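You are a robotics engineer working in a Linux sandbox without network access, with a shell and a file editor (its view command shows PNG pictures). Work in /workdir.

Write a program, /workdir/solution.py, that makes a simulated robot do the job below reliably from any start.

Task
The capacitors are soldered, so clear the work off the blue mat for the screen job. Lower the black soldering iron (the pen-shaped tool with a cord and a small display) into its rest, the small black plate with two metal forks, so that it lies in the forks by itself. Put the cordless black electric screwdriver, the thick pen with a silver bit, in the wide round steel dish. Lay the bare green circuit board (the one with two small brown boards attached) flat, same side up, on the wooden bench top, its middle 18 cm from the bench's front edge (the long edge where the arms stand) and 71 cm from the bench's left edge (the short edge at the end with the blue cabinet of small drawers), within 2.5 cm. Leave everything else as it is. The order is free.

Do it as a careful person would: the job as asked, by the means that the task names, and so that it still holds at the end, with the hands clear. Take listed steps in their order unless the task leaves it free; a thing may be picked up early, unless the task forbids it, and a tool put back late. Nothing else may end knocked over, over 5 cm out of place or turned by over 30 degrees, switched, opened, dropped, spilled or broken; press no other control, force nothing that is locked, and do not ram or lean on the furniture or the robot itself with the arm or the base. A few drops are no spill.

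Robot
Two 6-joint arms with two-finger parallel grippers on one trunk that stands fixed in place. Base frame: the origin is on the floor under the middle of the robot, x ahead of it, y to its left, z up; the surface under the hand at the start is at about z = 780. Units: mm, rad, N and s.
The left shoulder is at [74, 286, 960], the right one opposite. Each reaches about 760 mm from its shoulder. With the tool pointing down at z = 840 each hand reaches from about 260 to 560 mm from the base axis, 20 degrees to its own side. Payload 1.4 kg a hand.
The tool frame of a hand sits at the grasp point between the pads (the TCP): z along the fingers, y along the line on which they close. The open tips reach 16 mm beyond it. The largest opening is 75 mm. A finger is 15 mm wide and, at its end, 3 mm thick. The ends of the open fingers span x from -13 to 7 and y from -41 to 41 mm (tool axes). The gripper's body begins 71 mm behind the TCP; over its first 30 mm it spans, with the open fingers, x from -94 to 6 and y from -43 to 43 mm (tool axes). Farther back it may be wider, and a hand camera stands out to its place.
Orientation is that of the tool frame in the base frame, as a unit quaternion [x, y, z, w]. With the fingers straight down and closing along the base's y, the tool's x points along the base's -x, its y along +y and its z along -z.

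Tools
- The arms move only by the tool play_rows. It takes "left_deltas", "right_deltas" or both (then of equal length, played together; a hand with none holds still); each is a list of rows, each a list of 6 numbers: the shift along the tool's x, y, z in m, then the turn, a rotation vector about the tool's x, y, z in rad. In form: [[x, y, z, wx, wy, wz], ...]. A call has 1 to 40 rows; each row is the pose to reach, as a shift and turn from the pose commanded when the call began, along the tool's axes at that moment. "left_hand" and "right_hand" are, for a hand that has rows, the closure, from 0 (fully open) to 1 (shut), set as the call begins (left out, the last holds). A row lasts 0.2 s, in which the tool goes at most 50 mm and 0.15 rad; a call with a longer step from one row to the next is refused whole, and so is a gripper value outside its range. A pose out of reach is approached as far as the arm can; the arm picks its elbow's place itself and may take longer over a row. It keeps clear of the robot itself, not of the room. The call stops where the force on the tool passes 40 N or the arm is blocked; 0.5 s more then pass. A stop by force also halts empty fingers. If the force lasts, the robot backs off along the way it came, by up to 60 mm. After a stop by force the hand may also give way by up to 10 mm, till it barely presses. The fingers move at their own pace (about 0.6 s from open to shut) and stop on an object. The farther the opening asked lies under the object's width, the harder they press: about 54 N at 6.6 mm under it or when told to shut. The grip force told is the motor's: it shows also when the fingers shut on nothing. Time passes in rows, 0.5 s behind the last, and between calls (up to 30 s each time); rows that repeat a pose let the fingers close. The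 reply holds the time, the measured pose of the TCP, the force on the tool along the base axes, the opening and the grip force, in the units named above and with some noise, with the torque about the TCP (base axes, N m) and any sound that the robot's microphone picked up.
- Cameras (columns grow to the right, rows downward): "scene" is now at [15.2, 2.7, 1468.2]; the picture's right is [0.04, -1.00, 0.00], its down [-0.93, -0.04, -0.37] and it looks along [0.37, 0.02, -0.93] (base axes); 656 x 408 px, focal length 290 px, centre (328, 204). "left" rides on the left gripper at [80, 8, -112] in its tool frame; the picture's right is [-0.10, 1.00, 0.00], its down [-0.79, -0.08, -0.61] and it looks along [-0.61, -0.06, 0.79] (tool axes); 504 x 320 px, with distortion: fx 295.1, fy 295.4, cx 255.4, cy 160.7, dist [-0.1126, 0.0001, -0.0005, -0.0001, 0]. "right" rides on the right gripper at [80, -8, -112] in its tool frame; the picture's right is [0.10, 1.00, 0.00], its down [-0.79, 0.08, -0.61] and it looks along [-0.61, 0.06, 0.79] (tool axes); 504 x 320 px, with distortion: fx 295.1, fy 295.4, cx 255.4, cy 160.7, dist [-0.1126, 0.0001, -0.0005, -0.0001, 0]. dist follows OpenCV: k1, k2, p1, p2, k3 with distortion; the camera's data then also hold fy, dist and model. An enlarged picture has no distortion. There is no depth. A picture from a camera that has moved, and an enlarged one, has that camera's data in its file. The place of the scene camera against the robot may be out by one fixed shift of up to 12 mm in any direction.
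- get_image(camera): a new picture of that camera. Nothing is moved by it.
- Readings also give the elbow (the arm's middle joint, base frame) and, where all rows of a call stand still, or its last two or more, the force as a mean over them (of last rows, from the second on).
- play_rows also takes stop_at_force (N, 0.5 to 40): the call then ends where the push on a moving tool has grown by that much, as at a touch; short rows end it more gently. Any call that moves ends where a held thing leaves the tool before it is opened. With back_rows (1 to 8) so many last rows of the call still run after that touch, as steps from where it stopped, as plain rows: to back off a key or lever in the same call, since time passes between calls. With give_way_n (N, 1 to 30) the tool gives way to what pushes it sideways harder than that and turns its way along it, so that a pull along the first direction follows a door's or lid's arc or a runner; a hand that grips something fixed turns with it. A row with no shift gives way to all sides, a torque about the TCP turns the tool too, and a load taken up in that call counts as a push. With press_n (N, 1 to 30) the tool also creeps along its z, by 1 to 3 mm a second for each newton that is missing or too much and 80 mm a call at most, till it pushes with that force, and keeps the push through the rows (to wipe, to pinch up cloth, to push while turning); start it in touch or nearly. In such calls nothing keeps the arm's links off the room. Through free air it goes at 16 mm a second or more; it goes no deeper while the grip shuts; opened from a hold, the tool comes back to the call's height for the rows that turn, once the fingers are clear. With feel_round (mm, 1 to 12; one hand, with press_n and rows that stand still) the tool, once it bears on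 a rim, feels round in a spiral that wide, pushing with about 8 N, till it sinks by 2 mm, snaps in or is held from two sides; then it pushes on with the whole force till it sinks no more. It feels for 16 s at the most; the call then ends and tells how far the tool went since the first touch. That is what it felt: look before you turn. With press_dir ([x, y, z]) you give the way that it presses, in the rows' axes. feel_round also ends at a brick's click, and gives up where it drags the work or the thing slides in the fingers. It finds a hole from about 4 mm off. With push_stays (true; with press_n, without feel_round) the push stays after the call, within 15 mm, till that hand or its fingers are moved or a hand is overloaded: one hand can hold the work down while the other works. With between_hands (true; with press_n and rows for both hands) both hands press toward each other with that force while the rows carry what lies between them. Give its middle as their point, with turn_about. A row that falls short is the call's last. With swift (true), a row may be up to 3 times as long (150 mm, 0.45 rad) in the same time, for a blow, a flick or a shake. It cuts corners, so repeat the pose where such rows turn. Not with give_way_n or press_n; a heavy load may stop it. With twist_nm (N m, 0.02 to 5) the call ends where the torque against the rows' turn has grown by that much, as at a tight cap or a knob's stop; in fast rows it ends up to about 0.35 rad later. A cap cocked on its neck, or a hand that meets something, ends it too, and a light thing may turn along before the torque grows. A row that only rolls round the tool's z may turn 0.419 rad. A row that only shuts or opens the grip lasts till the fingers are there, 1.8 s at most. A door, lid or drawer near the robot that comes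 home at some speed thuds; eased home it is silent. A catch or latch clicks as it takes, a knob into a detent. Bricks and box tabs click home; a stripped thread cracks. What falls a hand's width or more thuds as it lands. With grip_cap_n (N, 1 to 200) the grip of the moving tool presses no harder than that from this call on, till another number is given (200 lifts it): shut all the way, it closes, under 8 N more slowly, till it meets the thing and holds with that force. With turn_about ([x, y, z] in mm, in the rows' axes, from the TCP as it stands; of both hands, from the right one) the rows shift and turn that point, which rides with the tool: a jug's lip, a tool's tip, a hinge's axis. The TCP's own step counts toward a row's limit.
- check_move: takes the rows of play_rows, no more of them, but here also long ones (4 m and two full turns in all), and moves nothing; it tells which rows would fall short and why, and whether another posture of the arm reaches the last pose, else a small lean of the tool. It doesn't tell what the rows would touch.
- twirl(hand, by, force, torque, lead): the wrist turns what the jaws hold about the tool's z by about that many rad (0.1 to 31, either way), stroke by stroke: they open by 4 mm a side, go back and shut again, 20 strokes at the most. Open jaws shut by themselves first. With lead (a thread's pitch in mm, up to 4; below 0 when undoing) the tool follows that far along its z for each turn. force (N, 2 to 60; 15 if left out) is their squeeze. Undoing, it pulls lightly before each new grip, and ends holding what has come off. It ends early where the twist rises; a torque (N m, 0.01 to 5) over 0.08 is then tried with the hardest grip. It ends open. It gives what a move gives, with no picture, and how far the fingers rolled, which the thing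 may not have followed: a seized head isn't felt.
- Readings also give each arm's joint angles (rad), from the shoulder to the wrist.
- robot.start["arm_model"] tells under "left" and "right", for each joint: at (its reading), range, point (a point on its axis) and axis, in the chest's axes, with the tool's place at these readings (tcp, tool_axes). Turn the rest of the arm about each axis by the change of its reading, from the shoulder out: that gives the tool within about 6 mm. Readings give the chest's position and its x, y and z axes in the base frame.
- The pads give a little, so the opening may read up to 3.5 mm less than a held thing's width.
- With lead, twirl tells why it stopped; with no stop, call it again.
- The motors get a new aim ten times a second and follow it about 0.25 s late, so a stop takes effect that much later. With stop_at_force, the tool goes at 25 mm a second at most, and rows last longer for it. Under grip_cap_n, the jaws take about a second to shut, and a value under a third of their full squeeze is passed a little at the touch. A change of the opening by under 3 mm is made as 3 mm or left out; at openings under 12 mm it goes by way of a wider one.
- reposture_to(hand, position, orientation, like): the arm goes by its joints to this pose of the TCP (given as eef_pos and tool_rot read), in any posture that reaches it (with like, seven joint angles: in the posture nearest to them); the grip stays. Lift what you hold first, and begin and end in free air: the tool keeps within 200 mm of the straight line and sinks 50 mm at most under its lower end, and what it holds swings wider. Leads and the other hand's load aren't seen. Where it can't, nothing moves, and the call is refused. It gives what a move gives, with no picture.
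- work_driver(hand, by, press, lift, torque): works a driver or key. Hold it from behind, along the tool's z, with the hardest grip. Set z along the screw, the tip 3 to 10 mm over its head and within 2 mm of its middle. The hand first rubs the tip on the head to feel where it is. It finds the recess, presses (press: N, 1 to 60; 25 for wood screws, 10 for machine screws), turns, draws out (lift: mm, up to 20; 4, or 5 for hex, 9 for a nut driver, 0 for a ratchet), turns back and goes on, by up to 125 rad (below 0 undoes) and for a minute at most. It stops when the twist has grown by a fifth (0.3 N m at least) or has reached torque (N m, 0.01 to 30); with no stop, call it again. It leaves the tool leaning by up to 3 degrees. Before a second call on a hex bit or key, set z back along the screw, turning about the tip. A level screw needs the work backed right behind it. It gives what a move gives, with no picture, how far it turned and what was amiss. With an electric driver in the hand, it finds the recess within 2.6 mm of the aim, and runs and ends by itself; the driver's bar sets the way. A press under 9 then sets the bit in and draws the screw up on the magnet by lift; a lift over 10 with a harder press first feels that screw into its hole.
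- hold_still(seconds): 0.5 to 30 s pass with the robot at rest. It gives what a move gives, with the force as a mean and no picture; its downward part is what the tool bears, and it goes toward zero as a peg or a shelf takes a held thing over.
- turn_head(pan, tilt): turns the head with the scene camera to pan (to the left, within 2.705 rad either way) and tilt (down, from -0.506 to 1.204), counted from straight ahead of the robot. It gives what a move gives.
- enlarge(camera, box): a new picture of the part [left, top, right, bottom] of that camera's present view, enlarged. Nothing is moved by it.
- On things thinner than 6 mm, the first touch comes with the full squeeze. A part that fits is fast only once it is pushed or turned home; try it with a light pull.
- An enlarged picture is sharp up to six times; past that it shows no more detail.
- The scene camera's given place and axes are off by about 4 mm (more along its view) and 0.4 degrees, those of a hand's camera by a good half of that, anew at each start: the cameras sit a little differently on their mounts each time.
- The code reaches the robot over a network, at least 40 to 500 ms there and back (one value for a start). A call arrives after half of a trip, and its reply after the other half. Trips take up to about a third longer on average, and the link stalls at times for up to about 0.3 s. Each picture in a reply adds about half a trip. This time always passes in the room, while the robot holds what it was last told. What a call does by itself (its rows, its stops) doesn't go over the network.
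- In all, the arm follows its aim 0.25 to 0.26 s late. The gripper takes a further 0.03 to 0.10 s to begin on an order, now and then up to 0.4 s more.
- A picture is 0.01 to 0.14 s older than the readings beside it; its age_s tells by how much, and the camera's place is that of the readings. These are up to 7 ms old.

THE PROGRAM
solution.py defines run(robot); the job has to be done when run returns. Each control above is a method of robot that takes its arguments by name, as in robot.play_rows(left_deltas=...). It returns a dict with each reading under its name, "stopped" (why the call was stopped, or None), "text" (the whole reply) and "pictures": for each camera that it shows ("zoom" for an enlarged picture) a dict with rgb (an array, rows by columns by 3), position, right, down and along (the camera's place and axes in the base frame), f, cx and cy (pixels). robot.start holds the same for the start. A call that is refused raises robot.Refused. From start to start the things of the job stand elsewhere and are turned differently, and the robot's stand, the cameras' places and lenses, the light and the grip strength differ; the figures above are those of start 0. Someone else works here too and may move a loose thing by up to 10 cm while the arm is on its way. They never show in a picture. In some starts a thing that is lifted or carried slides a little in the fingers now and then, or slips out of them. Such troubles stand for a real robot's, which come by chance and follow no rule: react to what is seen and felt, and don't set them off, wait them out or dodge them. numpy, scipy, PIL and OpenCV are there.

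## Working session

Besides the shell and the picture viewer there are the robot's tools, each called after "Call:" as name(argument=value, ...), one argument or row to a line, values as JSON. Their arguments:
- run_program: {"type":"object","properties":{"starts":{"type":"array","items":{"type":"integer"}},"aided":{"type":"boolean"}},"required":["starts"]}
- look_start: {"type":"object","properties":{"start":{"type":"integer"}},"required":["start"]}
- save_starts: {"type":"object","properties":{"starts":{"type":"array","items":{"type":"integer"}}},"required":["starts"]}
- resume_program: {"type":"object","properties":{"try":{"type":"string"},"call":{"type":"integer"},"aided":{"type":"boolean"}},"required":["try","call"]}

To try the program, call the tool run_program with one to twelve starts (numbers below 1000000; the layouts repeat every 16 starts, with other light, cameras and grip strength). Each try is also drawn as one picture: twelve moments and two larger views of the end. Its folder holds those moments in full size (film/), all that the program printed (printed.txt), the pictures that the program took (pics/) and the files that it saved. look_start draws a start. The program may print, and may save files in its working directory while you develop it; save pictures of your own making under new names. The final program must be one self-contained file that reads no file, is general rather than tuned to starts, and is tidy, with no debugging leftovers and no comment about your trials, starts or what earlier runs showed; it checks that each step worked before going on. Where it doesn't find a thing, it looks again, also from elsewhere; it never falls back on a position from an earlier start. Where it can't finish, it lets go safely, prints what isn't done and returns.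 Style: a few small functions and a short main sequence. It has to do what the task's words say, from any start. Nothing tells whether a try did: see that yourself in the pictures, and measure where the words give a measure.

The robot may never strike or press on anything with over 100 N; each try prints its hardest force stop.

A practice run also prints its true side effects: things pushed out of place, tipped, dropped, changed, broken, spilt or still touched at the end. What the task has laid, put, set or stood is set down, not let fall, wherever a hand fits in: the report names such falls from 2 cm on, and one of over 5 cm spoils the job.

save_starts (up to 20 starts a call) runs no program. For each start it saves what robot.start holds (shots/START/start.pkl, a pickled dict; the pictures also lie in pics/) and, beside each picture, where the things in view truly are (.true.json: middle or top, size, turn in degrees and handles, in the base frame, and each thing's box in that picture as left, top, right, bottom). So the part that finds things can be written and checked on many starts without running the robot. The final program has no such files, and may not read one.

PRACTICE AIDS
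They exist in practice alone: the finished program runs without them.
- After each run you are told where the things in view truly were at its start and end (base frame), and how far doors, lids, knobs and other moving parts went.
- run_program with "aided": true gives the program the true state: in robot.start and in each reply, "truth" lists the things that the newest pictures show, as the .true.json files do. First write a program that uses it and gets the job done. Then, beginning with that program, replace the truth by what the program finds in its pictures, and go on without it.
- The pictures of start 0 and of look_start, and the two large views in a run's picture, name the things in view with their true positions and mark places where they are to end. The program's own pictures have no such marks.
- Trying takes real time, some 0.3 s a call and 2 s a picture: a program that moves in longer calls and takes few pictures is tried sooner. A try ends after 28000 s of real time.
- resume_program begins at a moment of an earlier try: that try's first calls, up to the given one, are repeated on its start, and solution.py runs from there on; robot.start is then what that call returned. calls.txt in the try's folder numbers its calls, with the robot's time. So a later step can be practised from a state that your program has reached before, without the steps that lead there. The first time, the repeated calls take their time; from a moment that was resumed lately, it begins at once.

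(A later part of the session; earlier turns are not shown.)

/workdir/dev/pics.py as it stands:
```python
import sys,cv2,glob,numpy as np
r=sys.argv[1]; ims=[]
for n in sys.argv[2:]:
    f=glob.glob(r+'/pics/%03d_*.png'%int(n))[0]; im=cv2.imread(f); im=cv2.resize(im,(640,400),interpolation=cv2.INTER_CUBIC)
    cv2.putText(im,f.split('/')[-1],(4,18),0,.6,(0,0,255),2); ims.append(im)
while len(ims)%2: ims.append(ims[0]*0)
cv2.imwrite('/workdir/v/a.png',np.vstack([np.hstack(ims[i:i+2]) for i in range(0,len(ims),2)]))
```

View /workdir/v/a.png

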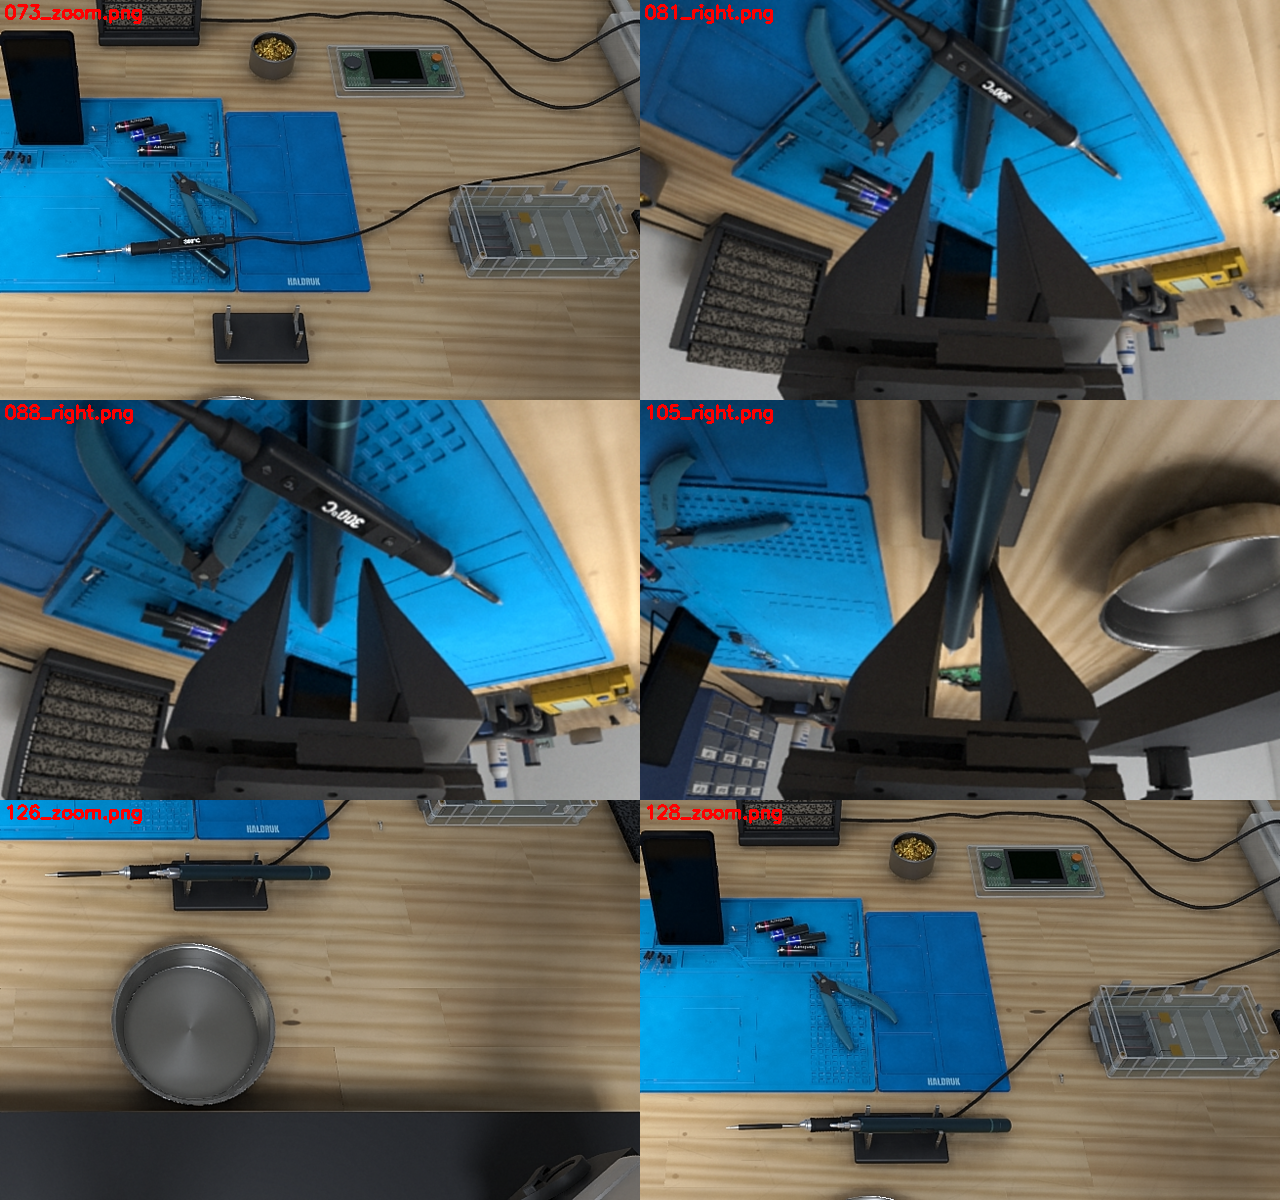

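```bash
cd /workdir && ls runs/017_start1013/pics/*.png | xargs -n1 basename | sed 's/.png//' | tr '\n' ' '; echo; echo; ls runs/017_start1011/pics/*.png | xargs -n1 basename | sed 's/.png//' | grep -v zoom | tr '\n' ' '
```

```text
000_left 000_right 000_scene 004_right 008_left 010_scene 011_zoom 012_zoom 013_zoom 014_zoom 017_scene 018_zoom 025_left 032_left 047_left 069_scene 070_zoom 071_zoom 072_zoom 073_zoom 081_right 088_right 110_scene 111_zoom 112_zoom 113_zoom 114_zoom 122_right 128_right 143_right 162_scene 163_zoom 164_zoom 165_zoom 166_zoom 173_right 179_right 206_scene 207_zoom 208_zoom 209_zoom 210_zoom 217_right 223_right 245_scene 246_zoom 247_zoom 248_zoom 249_zoom 255_right 262_right 278_scene 279_zoom 280_zoom 281_zoom 282_zoom 288_right 295_right 312_scene 313_zoom 314_zoom 315_zoom 316_zoom 322_right 329_right 345_scene 346_zoom 347_zoom 348_zoom 349_zoom 355_right 361_right 377_scene 378_zoom 379_zoom 380_zoom 381_zoom 387_right 393_right 409_scene 410_zoom 411_zoom 412_zoom 413_zoom 419_right 425_right 440_scene 441_zoom 442_zoom 443_zoom 444_zoom 450_right 456_right 473_scene 474_zoom 475_zoom 476_zoom 477_zoom 

000_left 000_right 000_scene 004_right 008_left 010_scene 017_scene 026_left 033_left 058_scene 070_left 077_left 092_left 111_scene 123_right 130_right 143_right 161_scene 172_right 178_right 203_scene 214_right 220_right 236_right 261_scene 271_right 278_right 295_right 318_scene 328_right 335_right 349_right 374_scene 384_right 390_right 416_scene 426_right 432_right 449_right 477_scene 487_right 493_right 509_right 523_scene 531_right 537_left 544_right 550_left 554_scene 562_right 568_left 574_right 581_left 585_scene 591_scene 597_scene 603_scene 609_scene 615_scene 621_scene 627_scene 633_scene 
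```

```bash
cd /workdir && python3 dev/pics.py runs/017_start1013 166 210 249 255 262 282 295 456
```

```text
(no output)
```

View /workdir/v/a.png

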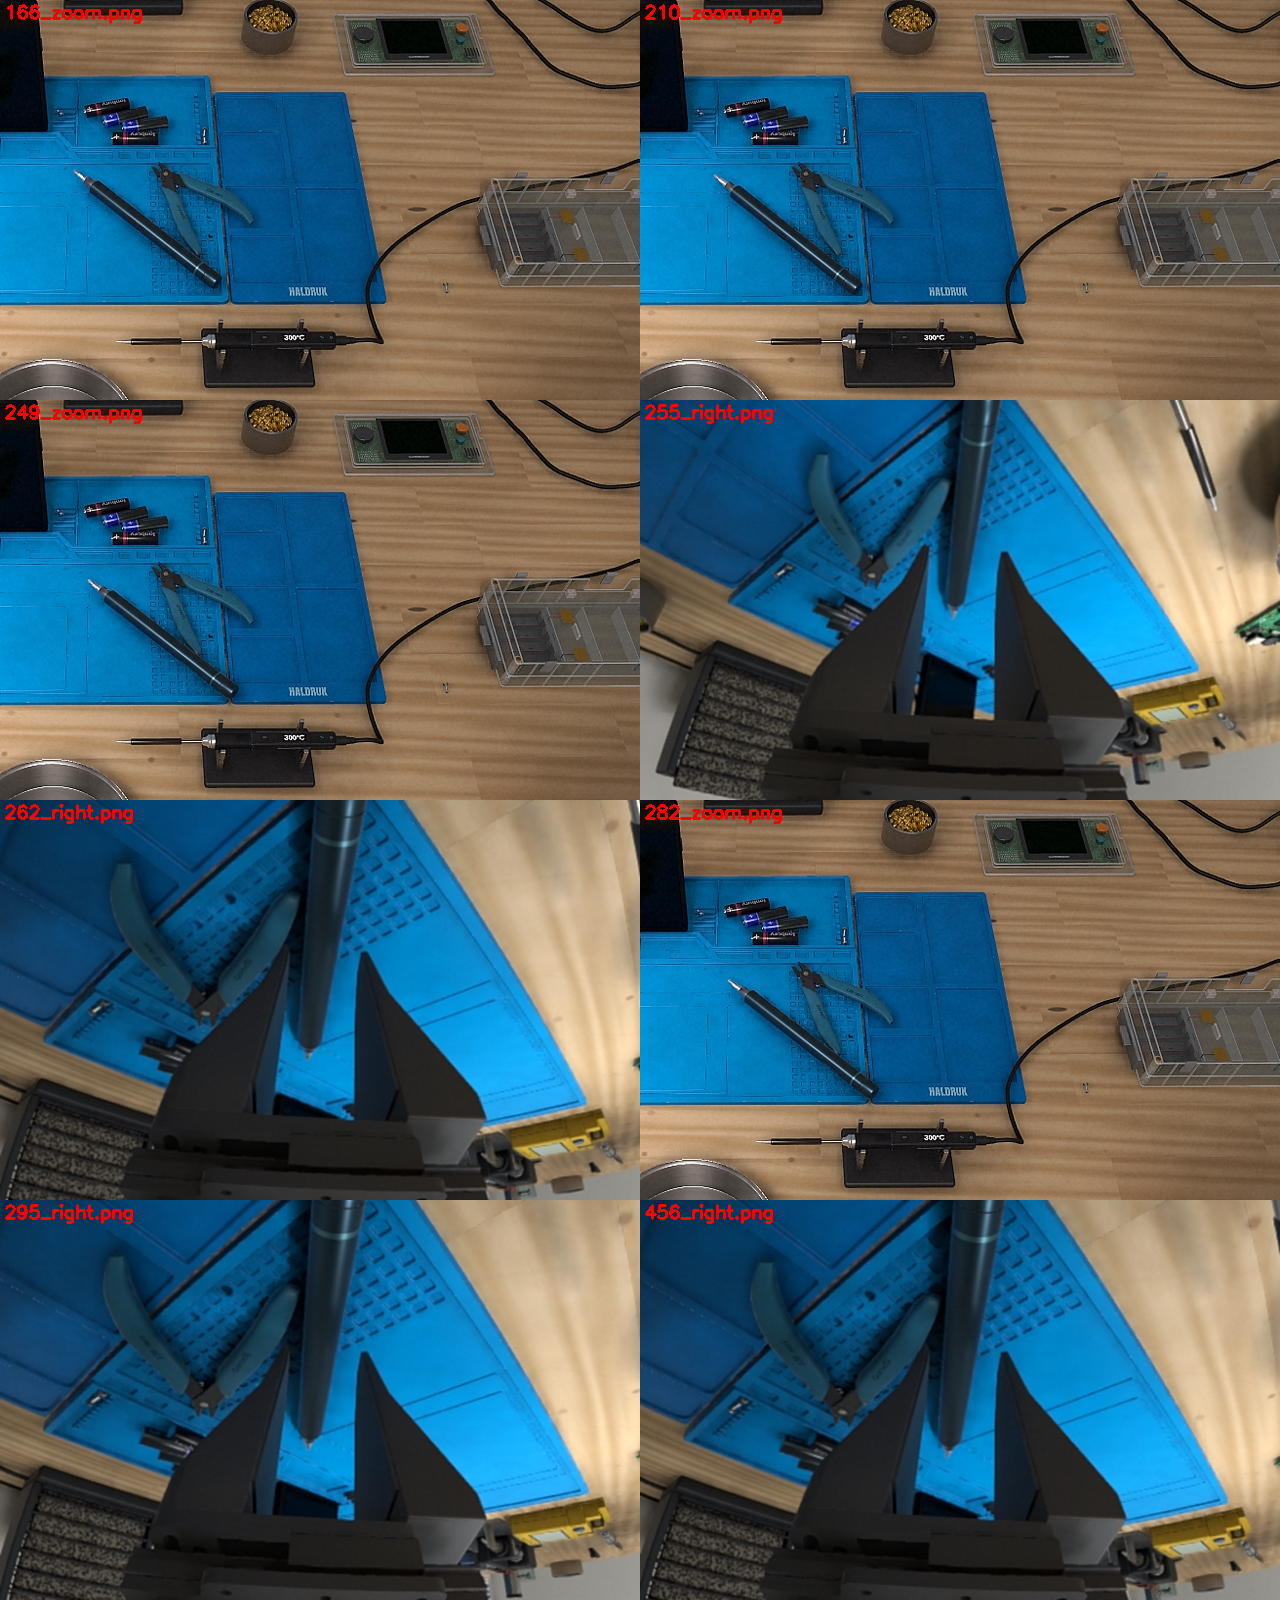

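```bash
cd /workdir && python3 dev/pics.py runs/017_start1011 165 178 205 214 220 236 263 320
```

```text
(no output)
```

View /workdir/v/a.png

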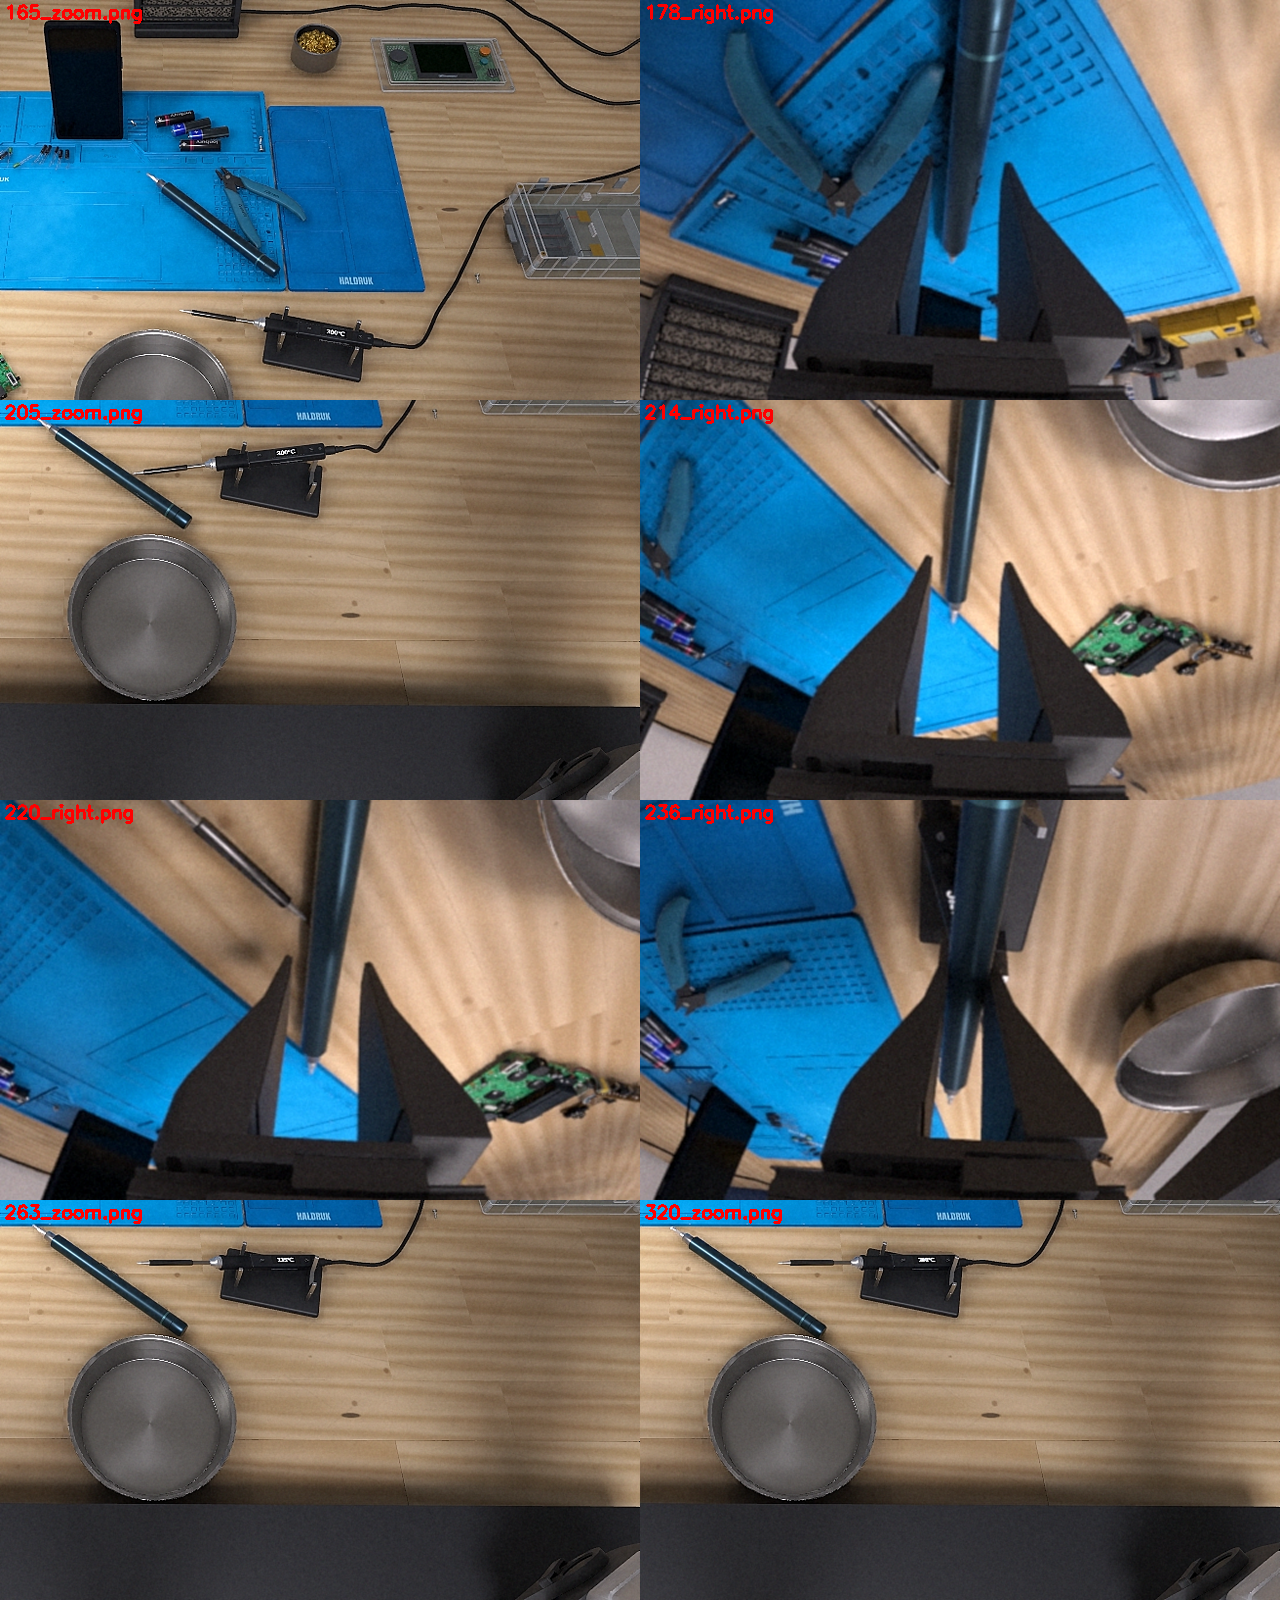

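```bash
cd /workdir && ls runs/017_start1011/film; python3 dev/pics.py runs/017_start1011 12 113 143 163 172 205; sed -n '135,175p' runs/017_start1011/calls.txt | tr '\n' ';'
```

```text
00_0s.png
01_48s.png
02_92s.png
03_190s.png
04_294s.png
05_437s.png
06_599s.png
07_677s.png
08_822s.png
09_1030s.png
10_1089s.png
11_1135s.png
135 247.8 s enlarge;136 248.4 s enlarge;137 248.9 s enlarge;138 257.9 s check_move;139 258.3 s check_move;140 262.1 s play_rows;141 266.2 s play_rows;142 267.6 s play_rows;143 267.9 s get_image;144 269.6 s check_move;145 270.0 s check_move;146 271.8 s play_rows;147 273.5 s play_rows;148 275.1 s play_rows;149 275.5 s get_image;150 277.7 s play_rows;151 279.3 s play_rows;152 280.8 s play_rows;153 282.3 s play_rows;154 283.7 s play_rows;155 285.2 s play_rows;156 286.6 s play_rows;157 287.8 s play_rows;158 289.5 s play_rows;159 292.3 s play_rows;160 294.1 s play_rows;161 296.2 s play_rows;162 299.3 s play_rows;163 300.5 s play_rows;164 302.6 s play_rows;165 304.2 s play_rows;166 305.8 s play_rows;167 307.9 s play_rows;168 312.2 s play_rows;169 316.1 s play_rows;170 317.4 s turn_head;171 317.7 s get_image;172 318.2 s enlarge;173 318.7 s enlarge;174 319.1 s enlarge;175 319.6 s enlarge;
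```

View /workdir/v/a.png

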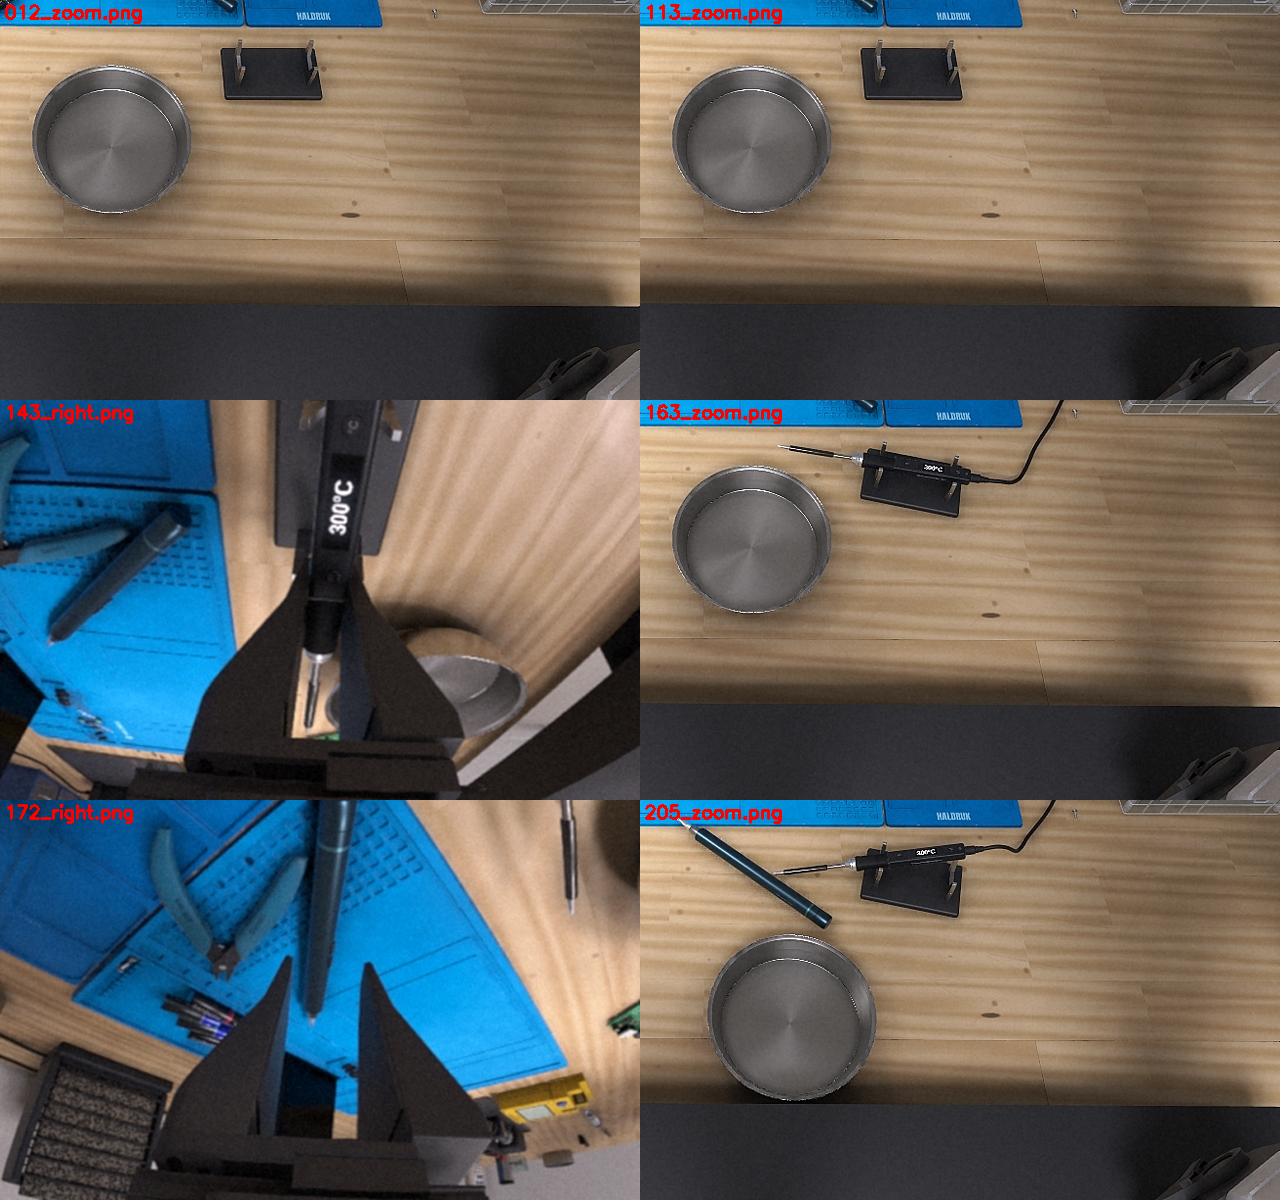

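```bash
cd /workdir && sed -n '108,134p' runs/017_start1011/calls.txt | tr '\n' ';'; cat > dev/probe.py <<'EOF'
def run(robot):
    s = robot.start
    print({k: s[k] for k in ("time_s", "right_eef_pos", "right_tool_rot", "right_finger_gap", "right_wrist_force", "stopped") if k in s})
    for cam in ("right", "scene"):
        r = robot.get_image(camera=cam)
        t = r["truth"]; t = t["things"] if isinstance(t, dict) else t
        print([(x["name"], x.get("centre"), x.get("yaw"), x.get("tilt")) for x in t if x["name"] in ('soldering iron', 'electric screwdriver', 'steel parts dish', 'soldering iron rest')])
EOF
cp dev/probe.py solution.py
```

```text
108 195.1 s play_rows;109 196.7 s play_rows;110 198.2 s play_rows;111 199.6 s play_rows;112 201.1 s play_rows;113 204.1 s play_rows;114 205.9 s play_rows;115 207.9 s play_rows;116 210.6 s play_rows;117 210.9 s get_image;118 213.5 s play_rows;119 215.0 s play_rows;120 216.6 s play_rows;121 218.0 s play_rows;122 219.4 s play_rows;123 220.9 s play_rows;124 222.3 s play_rows;125 223.9 s play_rows;126 230.2 s play_rows;127 231.8 s play_rows;128 233.6 s play_rows;129 235.6 s play_rows;130 241.3 s play_rows;131 245.1 s play_rows;132 246.4 s turn_head;133 246.9 s get_image;134 247.4 s enlarge;
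```

Call:
resume_program(
  try="runs/017_start1011",
  call=162,
  aided=true,
)

```text
start 1011: the program ran to its end; ended at 300 s after 2 calls; force stops 0; side effects: parts dish was pushed out of place; picture: runs/018_start1011/film.png
truly, at the start (base frame, mm): soldering iron middle [519.0, -50.0, 797.0], turned -89.0 degrees; soldering iron cradle top [410.0, -170.0, 806.0], turned -90.0 degrees; electric screwdriver middle [552.0, -74.0, 790.0], turned -135.0 degrees; steel parts dish middle [323.0, -4.0, 801.0], turned -89.0 degrees; green circuit board middle [560.0, 87.0, 789.0], turned -55.0 degrees; workbench front strip top [305.0, 50.0, 780.0], turned -90.0 degrees; soldering iron rest middle [410.0, -170.0, 802.0], turned -90.0 degrees; brown power board middle [491.0, 115.0, 792.0], turned to -0.0 degrees (shut -12.0, open 35.0); four-wire ribbon middle [508.0, 121.0, 788.0], turned to 0.0 degrees (shut -35.0, open 5.0); brown headphone board middle [520.0, 152.0, 786.0], turned to 0.0 degrees (shut -30.0, open 30.0); wire nippers middle [582.0, -105.0, 786.0], turned -90.0 degrees; nippers handle middle [598.0, -141.0, 788.0], turned to -0.0 degrees (shut 0.0, open 21.0); narrow sorting mat middle [610.0, -226.0, 782.0], turned -90.0 degrees; volume wheel middle [591.0, 108.0, 790.0], turned to -0.0 degrees (shut 0.0, open 240.0); tester spring contact middle [476.0, 365.0, 790.0], slid to -0.0 (shut 0.0, open 2.0); parts tester middle [514.0, 340.0, 793.0], turned -90.0 degrees
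truly, at the end (base frame, mm): soldering iron middle [409.0, -129.0, 811.0], turned -89.0 degrees; soldering iron cradle top [400.0, -170.0, 806.0], turned -103.0 degrees; electric screwdriver middle [407.0, -10.0, 788.0], turned -128.0 degrees; steel parts dish middle [249.0, -39.0, 801.0], turned -88.0 degrees; green circuit board middle [362.0, 189.0, 787.0], turned -56.0 degrees; workbench front strip top [305.0, 50.0, 780.0], turned -90.0 degrees; screwdriver bit middle [466.0, 66.0, 788.0], turned to -8977.1 degrees (shut 0.0, open 360.0); soldering iron rest middle [400.0, -170.0, 802.0], turned -103.0 degrees; old 10 F capacitor c3 middle [336.0, 162.0, 787.0], turned -56.0 degrees; old 10 F capacitor c4 middle [332.0, 169.0, 786.0], turned -56.0 degrees; old 100 F capacitor c1 middle [416.0, 176.0, 787.0], turned -56.0 degrees; old 100 F capacitor c6 middle [378.0, 193.0, 786.0], turned -56.0 degrees; old 100 F capacitor c5 middle [373.0, 200.0, 786.0], turned -56.0 degrees; volume wheel middle [394.0, 210.0, 788.0], turned to 0.0 degrees (shut 0.0, open 240.0); wire nippers middle [582.0, -105.0, 786.0], turned -90.0 degrees; old 33 F capacitor c7 middle [297.0, 213.0, 790.0], turned -50.0 degrees
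truly, parts that move: brown power board turns from -12 (shut) to 35 (open) degrees: -0 at the start, -0.5 to -0 on the way, -0.5 at the end; four-wire ribbon turns from -35 (shut) to 5 (open) degrees: 0 at the start, -0.9 to 0.2 on the way, -0.1 at the end; brown headphone board turns from -30 (shut) to 30 (open) degrees: 0 at the start, -0.2 to 2.4 on the way, 2.4 at the end; nippers handle turns from 0 (shut) to 21 (open) degrees: -0 at the start, -0 to -0 on the way, -0 at the end; volume wheel turns from 0 (shut) to 240 (open) degrees: -0 at the start, -0 to -0 on the way, 0 at the end; tester spring contact slides from 0 (shut) to 2 (open) mm: -0 at the start, -0 to -0 on the way, -0 at the end; handheld battery drawer slides from 0 (shut) to 58 (open) mm: 0.1 at the start, 0 to 0.1 on the way, 0 at the end; desoldering gun switch turns from -12 (shut) to 12 (open) degrees: -12 at the start, -12 to -12 on the way, -12 at the end
{'time_s': 299.3, 'right_eef_pos': [371.7, -7.8, 858.9], 'right_tool_rot': [-0.388, 0.906, 0.075, 0.149], 'right_finger_gap': 0.0, 'right_wrist_force': [0.4, -0.6, -0.3], 'stopped': 'stopped in row 8 (right hand): the held thing left the tool; the commanded pose is now the measured one'}
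[('soldering iron', [409.0, -129.0, 811.0], -89.0, 14), ('electric screwdriver', [407.0, -10.0, 788.0], -128.0, 159), ('steel parts dish', [249.0, -39.0, 801.0], -88.0, 0), ('soldering iron rest', [400.0, -170.0, 802.0], -103.0, 0)]
[('soldering iron', [409.0, -129.0, 811.0], -89.0, 14), ('electric screwdriver', [407.0, -10.0, 788.0], -128.0, 159), ('steel parts dish', [249.0, -39.0, 801.0], -88.0, 0), ('soldering iron rest', [400.0, -170.0, 802.0], -103.0, 0)]
```

Call:
resume_program(
  try="runs/017_start1011",
  call=161,
  aided=true,
)

```text
start 1011: the program ran to its end; ended at 297 s after 2 calls; force stops 0; side effects: driver is still touched; driver out is still touched; picture: runs/019_start1011/film.png
truly, at the start (base frame, mm): soldering iron middle [519.0, -50.0, 797.0], turned -89.0 degrees; soldering iron cradle top [410.0, -170.0, 806.0], turned -90.0 degrees; electric screwdriver middle [552.0, -74.0, 790.0], turned -135.0 degrees; steel parts dish middle [323.0, -4.0, 801.0], turned -89.0 degrees; green circuit board middle [560.0, 87.0, 789.0], turned -55.0 degrees; workbench front strip top [305.0, 50.0, 780.0], turned -90.0 degrees; soldering iron rest middle [410.0, -170.0, 802.0], turned -90.0 degrees; brown power board middle [491.0, 115.0, 792.0], turned to -0.0 degrees (shut -12.0, open 35.0); four-wire ribbon middle [508.0, 121.0, 788.0], turned to 0.0 degrees (shut -35.0, open 5.0); brown headphone board middle [520.0, 152.0, 786.0], turned to 0.0 degrees (shut -30.0, open 30.0); wire nippers middle [582.0, -105.0, 786.0], turned -90.0 degrees; nippers handle middle [598.0, -141.0, 788.0], turned to -0.0 degrees (shut 0.0, open 21.0); narrow sorting mat middle [610.0, -226.0, 782.0], turned -90.0 degrees; volume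 wheel middle [591.0, 108.0, 790.0], turned to -0.0 degrees (shut 0.0, open 240.0); tester spring contact middle [476.0, 365.0, 790.0], slid to -0.0 (shut 0.0, open 2.0); parts tester middle [514.0, 340.0, 793.0], turned -90.0 degrees
truly, at the end (base frame, mm): soldering iron middle [407.0, -135.0, 812.0], turned -101.0 degrees; soldering iron cradle top [400.0, -170.0, 806.0], turned -103.0 degrees; electric screwdriver middle [535.0, -75.0, 843.0], turned -135.0 degrees; steel parts dish middle [323.0, -4.0, 801.0], turned -89.0 degrees; green circuit board middle [362.0, 189.0, 787.0], turned -56.0 degrees; workbench front strip top [305.0, 50.0, 780.0], turned -90.0 degrees; screwdriver loosen key middle [534.0, -68.0, 848.0], slid to 0.4 (shut 0.0, open 1.0); screwdriver tighten key middle [544.0, -58.0, 848.0], slid to -0.0 (shut 0.0, open 1.0); wire nippers middle [582.0, -105.0, 786.0], turned -90.0 degrees; nippers handle middle [598.0, -141.0, 788.0], turned to -0.0 degrees (shut 0.0, open 21.0); battery middle [674.0, -61.0, 789.0], turned -180.0 degrees; soldering iron rest middle [400.0, -170.0, 802.0], turned -103.0 degrees; case screw middle [675.0, -137.0, 784.0], turned 0.0 degrees; narrow sorting mat middle [610.0, -226.0, 782.0], turned -90.0 degrees; battery middle [693.0, -72.0, 789.0], turned -169.0 degrees; large silicone mat middle [622.0, 54.0, 783.0], turned -90.0 degrees
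truly, parts that move: brown power board turns from -12 (shut) to 35 (open) degrees: -0 at the start, -0.5 to -0 on the way, -0.5 at the end; four-wire ribbon turns from -35 (shut) to 5 (open) degrees: 0 at the start, -0.9 to 0.2 on the way, -0.1 at the end; brown headphone board turns from -30 (shut) to 30 (open) degrees: 0 at the start, -0.2 to 2.4 on the way, 2.4 at the end; nippers handle turns from 0 (shut) to 21 (open) degrees: -0 at the start, -0 to -0 on the way, -0 at the end; volume wheel turns from 0 (shut) to 240 (open) degrees: -0 at the start, -0 to -0 on the way, 0 at the end; tester spring contact slides from 0 (shut) to 2 (open) mm: -0 at the start, -0 to -0 on the way, -0 at the end; handheld battery drawer slides from 0 (shut) to 58 (open) mm: 0.1 at the start, 0 to 0.1 on the way, 0 at the end; desoldering gun switch turns from -12 (shut) to 12 (open) degrees: -12 at the start, -12 to -12 on the way, -12 at the end
{'time_s': 296.2, 'right_eef_pos': [527.7, -84.0, 853.3], 'right_tool_rot': [-0.388, 0.906, 0.078, 0.152], 'right_finger_gap': 15.0, 'right_wrist_force': [3.2, 0.3, -2.5], 'stopped': None}
[('soldering iron', [407.0, -135.0, 812.0], -101.0, 0), ('electric screwdriver', [535.0, -75.0, 843.0], -135.0, 9), ('steel parts dish', [323.0, -4.0, 801.0], -89.0, 0), ('soldering iron rest', [400.0, -170.0, 802.0], -103.0, 0)]
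[('soldering iron', [407.0, -135.0, 812.0], -101.0, 0), ('electric screwdriver', [535.0, -75.0, 843.0], -135.0, 9), ('steel parts dish', [323.0, -4.0, 801.0], -89.0, 0), ('soldering iron rest', [400.0, -170.0, 802.0], -103.0, 0)]
```

```bash
cd /workdir && ls runs/016_start44/pics | head -8; grep -l "screwdriver bit" runs/01[3-6]_*/pics/*.json 2>/dev/null | wc -l
```

```text
000_left.json
000_left.png
000_right.json
000_right.png
000_scene.json
000_scene.png
004_right.json
004_right.png
0
```

```bash
cd /workdir && cat > solution.py <<'EOF'
import numpy as np
from scipy.spatial.transform import Rotation
def run(robot):
    s = robot.start
    R = Rotation.from_quat(s["right_tool_rot"]).as_matrix()
    d = np.array([-189.0, 92.0, 4.0]) / 6
    for i in range(6):
        row = np.r_[R.T @ d / 1000, 0, 0, 0]
        r = robot.play_rows(right_deltas=[(row * k).tolist() for k in (0.5, 1, 1)])
        print(r["time_s"], r["right_eef_pos"], r["right_finger_gap"], r["right_wrist_force"], r["stopped"])
        r = robot.get_image(camera="scene")
        t = r["truth"]; t = t["things"] if isinstance(t, dict) else t
        r = robot.get_image(camera="right")
        u = r["truth"]; u = u["things"] if isinstance(u, dict) else u
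        print("   ", {x["name"][:18]: (x.get("centre"), x.get("yaw"), x.get("tilt")) for x in t + u if x["name"] in ('soldering iron', 'electric screwdriver', 'steel parts dish')})
    print([x for x in t + u if "screwdriver" in x["name"]])
EOF
```

```text
(no output)
```

Call:
resume_program(
  try="runs/017_start1011",
  call=161,
  aided=true,
)

```text
start 1011: the program ran to its end; ended at 311 s after 18 calls; force stops 0; side effects: driver was dropped, not set down; electric screwdriver was let fall 5 cm into its place; picture: runs/020_start1011/film.png
truly, at the start (base frame, mm): soldering iron middle [519.0, -50.0, 797.0], turned -89.0 degrees; soldering iron cradle top [410.0, -170.0, 806.0], turned -90.0 degrees; electric screwdriver middle [552.0, -74.0, 790.0], turned -135.0 degrees; steel parts dish middle [323.0, -4.0, 801.0], turned -89.0 degrees; green circuit board middle [560.0, 87.0, 789.0], turned -55.0 degrees; workbench front strip top [305.0, 50.0, 780.0], turned -90.0 degrees; soldering iron rest middle [410.0, -170.0, 802.0], turned -90.0 degrees; brown power board middle [491.0, 115.0, 792.0], turned to -0.0 degrees (shut -12.0, open 35.0); four-wire ribbon middle [508.0, 121.0, 788.0], turned to 0.0 degrees (shut -35.0, open 5.0); brown headphone board middle [520.0, 152.0, 786.0], turned to 0.0 degrees (shut -30.0, open 30.0); wire nippers middle [582.0, -105.0, 786.0], turned -90.0 degrees; nippers handle middle [598.0, -141.0, 788.0], turned to -0.0 degrees (shut 0.0, open 21.0); narrow sorting mat middle [610.0, -226.0, 782.0], turned -90.0 degrees; volume wheel middle [591.0, 108.0, 790.0], turned to -0.0 degrees (shut 0.0, open 240.0); tester spring contact middle [476.0, 365.0, 790.0], slid to -0.0 (shut 0.0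, open 2.0); parts tester middle [514.0, 340.0, 793.0], turned -90.0 degrees
truly, at the end (base frame, mm): soldering iron middle [409.0, -134.0, 812.0], turned -92.0 degrees; soldering iron cradle top [400.0, -170.0, 806.0], turned -103.0 degrees; electric screwdriver middle [427.0, -10.0, 790.0], turned -140.0 degrees; steel parts dish middle [323.0, -4.0, 801.0], turned -89.0 degrees; green circuit board middle [362.0, 189.0, 787.0], turned -56.0 degrees; workbench front strip top [305.0, 50.0, 780.0], turned -90.0 degrees; old 10 F capacitor c3 middle [336.0, 162.0, 787.0], turned -56.0 degrees; old 10 F capacitor c4 middle [332.0, 169.0, 786.0], turned -56.0 degrees; old 100 F capacitor c1 middle [416.0, 176.0, 787.0], turned -56.0 degrees; old 100 F capacitor c6 middle [378.0, 193.0, 786.0], turned -56.0 degrees; soldering iron rest middle [400.0, -170.0, 802.0], turned -103.0 degrees; old 100 F capacitor c5 middle [373.0, 200.0, 786.0], turned -56.0 degrees; volume wheel middle [394.0, 210.0, 788.0], turned to 0.0 degrees (shut 0.0, open 240.0); old 33 F capacitor c7 middle [297.0, 213.0, 790.0], turned -50.0 degrees; brown power board middle [294.0, 218.0, 790.0], turned to -0.5 degrees (shut -12.0, open 35.0); four-wire ribbon middle [311.0, 224.0, 786.0], turned to -0.1 degrees (shut -35.0, open 5.0)
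truly, parts that move: brown power board turns from -12 (shut) to 35 (open) degrees: -0 at the start, -0.5 to -0 on the way, -0.5 at the end; four-wire ribbon turns from -35 (shut) to 5 (open) degrees: 0 at the start, -0.1 to 0 on the way, -0.1 at the end; brown headphone board turns from -30 (shut) to 30 (open) degrees: 0 at the start, 0 to 0 on the way, 0 at the end; nippers handle turns from 0 (shut) to 21 (open) degrees: -0 at the start, -0 to -0 on the way, -0 at the end; volume wheel turns from 0 (shut) to 240 (open) degrees: -0 at the start, -0 to -0 on the way, 0 at the end; tester spring contact slides from 0 (shut) to 2 (open) mm: -0 at the start, -0 to -0 on the way, -0 at the end; screwdriver loosen key slides from 0 (shut) to 1 (open) mm: 0.4 at the start, -0 to 0.4 on the way, -0 at the end; screwdriver tighten key slides from 0 (shut) to 1 (open) mm: -0 at the start, -0 to -0 on the way, -0 at the end
297.6 [497.6, -67.5, 858.1] 15.0 [6.6, 2.1, -0.1] None
    {'soldering iron': ([407.0, -135.0, 812.0], -101.0, 0), 'electric screwdriv': ([505.0, -58.0, 848.0], -136.0, 9), 'steel parts dish': ([323.0, -4.0, 801.0], -89.0, 0)}
300.0 [466.7, -50.9, 859.4] 15.0 [7.3, 3.9, -0.6] None
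    {'soldering iron': ([407.0, -135.0, 812.0], -101.0, 0), 'electric screwdriv': ([474.0, -42.0, 849.0], -135.0, 9), 'steel parts dish': ([323.0, -4.0, 801.0], -89.0, 0)}
302.9 [437.2, -36.1, 860.8] 0.0 [-0.9, -0.7, -0.2] stopped in row 3 (right hand): the held thing left the tool; the commanded pose is now the measured one
    {'soldering iron': ([409.0, -134.0, 812.0], -92.0, 14), 'electric screwdriv': ([427.0, -10.0, 790.0], -140.0, 178), 'steel parts dish': ([323.0, -4.0, 801.0], -89.0, 0)}
305.3 [405.9, -22.1, 856.5] 0.0 [4.5, 3.5, -0.5] None
    {'soldering iron': ([409.0, -134.0, 812.0], -92.0, 14), 'electric screwdriv': ([427.0, -10.0, 790.0], -140.0, 178), 'steel parts dish': ([323.0, -4.0, 801.0], -89.0, 0)}
307.7 [375.9, -5.6, 857.8] 0.0 [4.2, 3.1, 0.0] None
    {'soldering iron': ([409.0, -134.0, 812.0], -92.0, 14), 'electric screwdriv': ([427.0, -10.0, 790.0], -140.0, 178), 'steel parts dish': ([323.0, -4.0, 801.0], -89.0, 0)}
310.2 [343.9, 9.1, 857.0] 0.0 [2.7, 2.8, -0.6] None
    {'soldering iron': ([409.0, -134.0, 812.0], -92.0, 14), 'electric screwdriv': ([427.0, -10.0, 790.0], -140.0, 178), 'steel parts dish': ([323.0, -4.0, 801.0], -89.0, 0)}
[{'name': 'electric screwdriver', 'centre': [427.0, -10.0, 790.0], 'size': [180.0, 16.0, 16.0], 'yaw': -140.0, 'tilt': 178, 'foot_top_z': [780.0, 801.0]}, {'name': 'electric screwdriver', 'centre': [427.0, -10.0, 790.0], 'size': [180.0, 16.0, 16.0], 'yaw': -140.0, 'tilt': 178, 'foot_top_z': [780.0, 801.0]}]
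```

```bash
cd /workdir && cat > dev/probe2.py <<'EOF'
import numpy as np
from scipy.spatial.transform import Rotation
CAP = 10
def show(robot, r):
    print(r["time_s"], r["right_eef_pos"], r["right_finger_gap"], r["right_grip_force"], r["stopped"], [l for l in r["text"].split("\n") if "sound" in l or "heard" in l])
    t = robot.get_image(camera="scene")["truth"]; t = t["things"] if isinstance(t, dict) else t
    u = robot.get_image(camera="right")["truth"]; u = u["things"] if isinstance(u, dict) else u
    print("   ", {x["name"][:18]: (x.get("centre"), x.get("yaw"), x.get("tilt")) for x in t + u if x["name"] in ('soldering iron', 'electric screwdriver', 'steel parts dish')})
def run(robot):
    s = robot.start
    R = Rotation.from_quat(s["right_tool_rot"]).as_matrix()
    def go(d, n):
        row = np.r_[R.T @ np.array(d) / 1000, 0, 0, 0]
        e = np.sin(np.linspace(0, np.pi / 2, n + 1)[1:]) ** 2
        return robot.play_rows(right_deltas=np.outer([*e, 1], row).tolist())
    print(s["right_eef_pos"])
    r = robot.play_rows(right_deltas=np.zeros((8, 6)).tolist(), right_hand=1.0, grip_cap_n=CAP)
    go((-4, 0, 24), 4); r = go((-14, 2, 44), 5); show(robot, r)
    show(robot, go((-190, 90, 5), 11))
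EOF
cp dev/probe2.py solution.py
```

```text
(no output)
```

Call:
resume_program(
  try="runs/017_start1011",
  call=158,
  aided=true,
)

```text
start 1011: the program ran to its end; ended at 302 s after 8 calls; force stops 0; side effects: parts dish was pushed out of place; driver was dropped, not set down; electric screwdriver was let fall 6 cm into its place; picture: runs/021_start1011/film.png
truly, at the start (base frame, mm): soldering iron middle [519.0, -50.0, 797.0], turned -89.0 degrees; soldering iron cradle top [410.0, -170.0, 806.0], turned -90.0 degrees; electric screwdriver middle [552.0, -74.0, 790.0], turned -135.0 degrees; steel parts dish middle [323.0, -4.0, 801.0], turned -89.0 degrees; green circuit board middle [560.0, 87.0, 789.0], turned -55.0 degrees; workbench front strip top [305.0, 50.0, 780.0], turned -90.0 degrees; soldering iron rest middle [410.0, -170.0, 802.0], turned -90.0 degrees; brown power board middle [491.0, 115.0, 792.0], turned to -0.0 degrees (shut -12.0, open 35.0); four-wire ribbon middle [508.0, 121.0, 788.0], turned to 0.0 degrees (shut -35.0, open 5.0); brown headphone board middle [520.0, 152.0, 786.0], turned to 0.0 degrees (shut -30.0, open 30.0); wire nippers middle [582.0, -105.0, 786.0], turned -90.0 degrees; nippers handle middle [598.0, -141.0, 788.0], turned to -0.0 degrees (shut 0.0, open 21.0); narrow sorting mat middle [610.0, -226.0, 782.0], turned -90.0 degrees; volume wheel middle [591.0, 108.0, 790.0], turned to -0.0 degrees (shut 0.0, open 240.0); tester spring contact middle [476.0, 365.0, 790.0], slid to -0.0 (shut 0.0, open 2.0); parts tester middle [514.0, 340.0, 793.0], turned -90.0 degrees
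truly, at the end (base frame, mm): soldering iron middle [408.0, -136.0, 814.0], turned -94.0 degrees; soldering iron cradle top [400.0, -170.0, 806.0], turned -103.0 degrees; electric screwdriver middle [404.0, -12.0, 788.0], turned -134.0 degrees; steel parts dish middle [249.0, -39.0, 801.0], turned -89.0 degrees; green circuit board middle [362.0, 189.0, 787.0], turned -56.0 degrees; workbench front strip top [305.0, 50.0, 780.0], turned -90.0 degrees; screwdriver bit middle [472.0, 57.0, 788.0], turned to 0.0 degrees (shut 0.0, open 360.0); old 10 F capacitor c3 middle [336.0, 162.0, 787.0], turned -56.0 degrees; old 10 F capacitor c4 middle [332.0, 169.0, 786.0], turned -56.0 degrees; old 100 F capacitor c1 middle [416.0, 176.0, 787.0], turned -56.0 degrees; soldering iron rest middle [400.0, -170.0, 802.0], turned -103.0 degrees; old 100 F capacitor c6 middle [378.0, 193.0, 786.0], turned -56.0 degrees; old 100 F capacitor c5 middle [373.0, 200.0, 786.0], turned -56.0 degrees; old 33 F capacitor c7 middle [297.0, 213.0, 790.0], turned -50.0 degrees; volume wheel middle [394.0, 210.0, 788.0], turned to 0.0 degrees (shut 0.0, open 240.0); brown power board middle [294.0, 218.0, 790.0], turned to -0.5 degrees (shut -12.0, open 35.0)
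truly, parts that move: brown power board turns from -12 (shut) to 35 (open) degrees: -0 at the start, -0.5 to -0 on the way, -0.5 at the end; four-wire ribbon turns from -35 (shut) to 5 (open) degrees: 0 at the start, -0.9 to 0.2 on the way, -0.1 at the end; brown headphone board turns from -30 (shut) to 30 (open) degrees: 0 at the start, -0.2 to 2.4 on the way, 2.4 at the end; nippers handle turns from 0 (shut) to 21 (open) degrees: -0 at the start, -0 to -0 on the way, -0 at the end; volume wheel turns from 0 (shut) to 240 (open) degrees: -0 at the start, -0 to -0 on the way, 0 at the end; tester spring contact slides from 0 (shut) to 2 (open) mm: -0 at the start, -0 to -0 on the way, -0 at the end; handheld battery drawer slides from 0 (shut) to 58 (open) mm: 0.1 at the start, 0 to 0.1 on the way, 0 at the end; desoldering gun switch turns from -12 (shut) to 12 (open) degrees: -12 at the start, -12 to -12 on the way, -12 at the end
[543.9, -84.1, 799.9]
296.6 [522.6, -84.4, 853.5] 15.5 13.6 None []
    {'soldering iron': ([407.0, -135.0, 812.0], -101.0, 0), 'electric screwdriv': ([530.0, -76.0, 843.0], -136.0, 10), 'steel parts dish': ([323.0, -4.0, 801.0], -89.0, 0)}
300.9 [339.3, 4.4, 866.1] 0.0 6.6 stopped in row 11 (right hand): the held thing left the tool; the commanded pose is now the measured one []
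    {'soldering iron': ([408.0, -136.0, 814.0], -94.0, 17), 'electric screwdriv': ([404.0, -12.0, 788.0], -134.0, 177), 'steel parts dish': ([249.0, -39.0, 801.0], -89.0, 0)}
```

```bash
cd /workdir && python3 - <<'EOF'
s=open('dev/probe2.py').read()
s=s[:s.index('    r = robot.play_rows(right_deltas=np.zeros((8')]+'''    go((-4, 0, 24), 4); r = go((-14, 2, 70), 5); show(robot, r)
    show(robot, go((-190, 90, 5), 11))
'''
open('solution.py','w').write(s)
EOF
```

```text
(no output)
```

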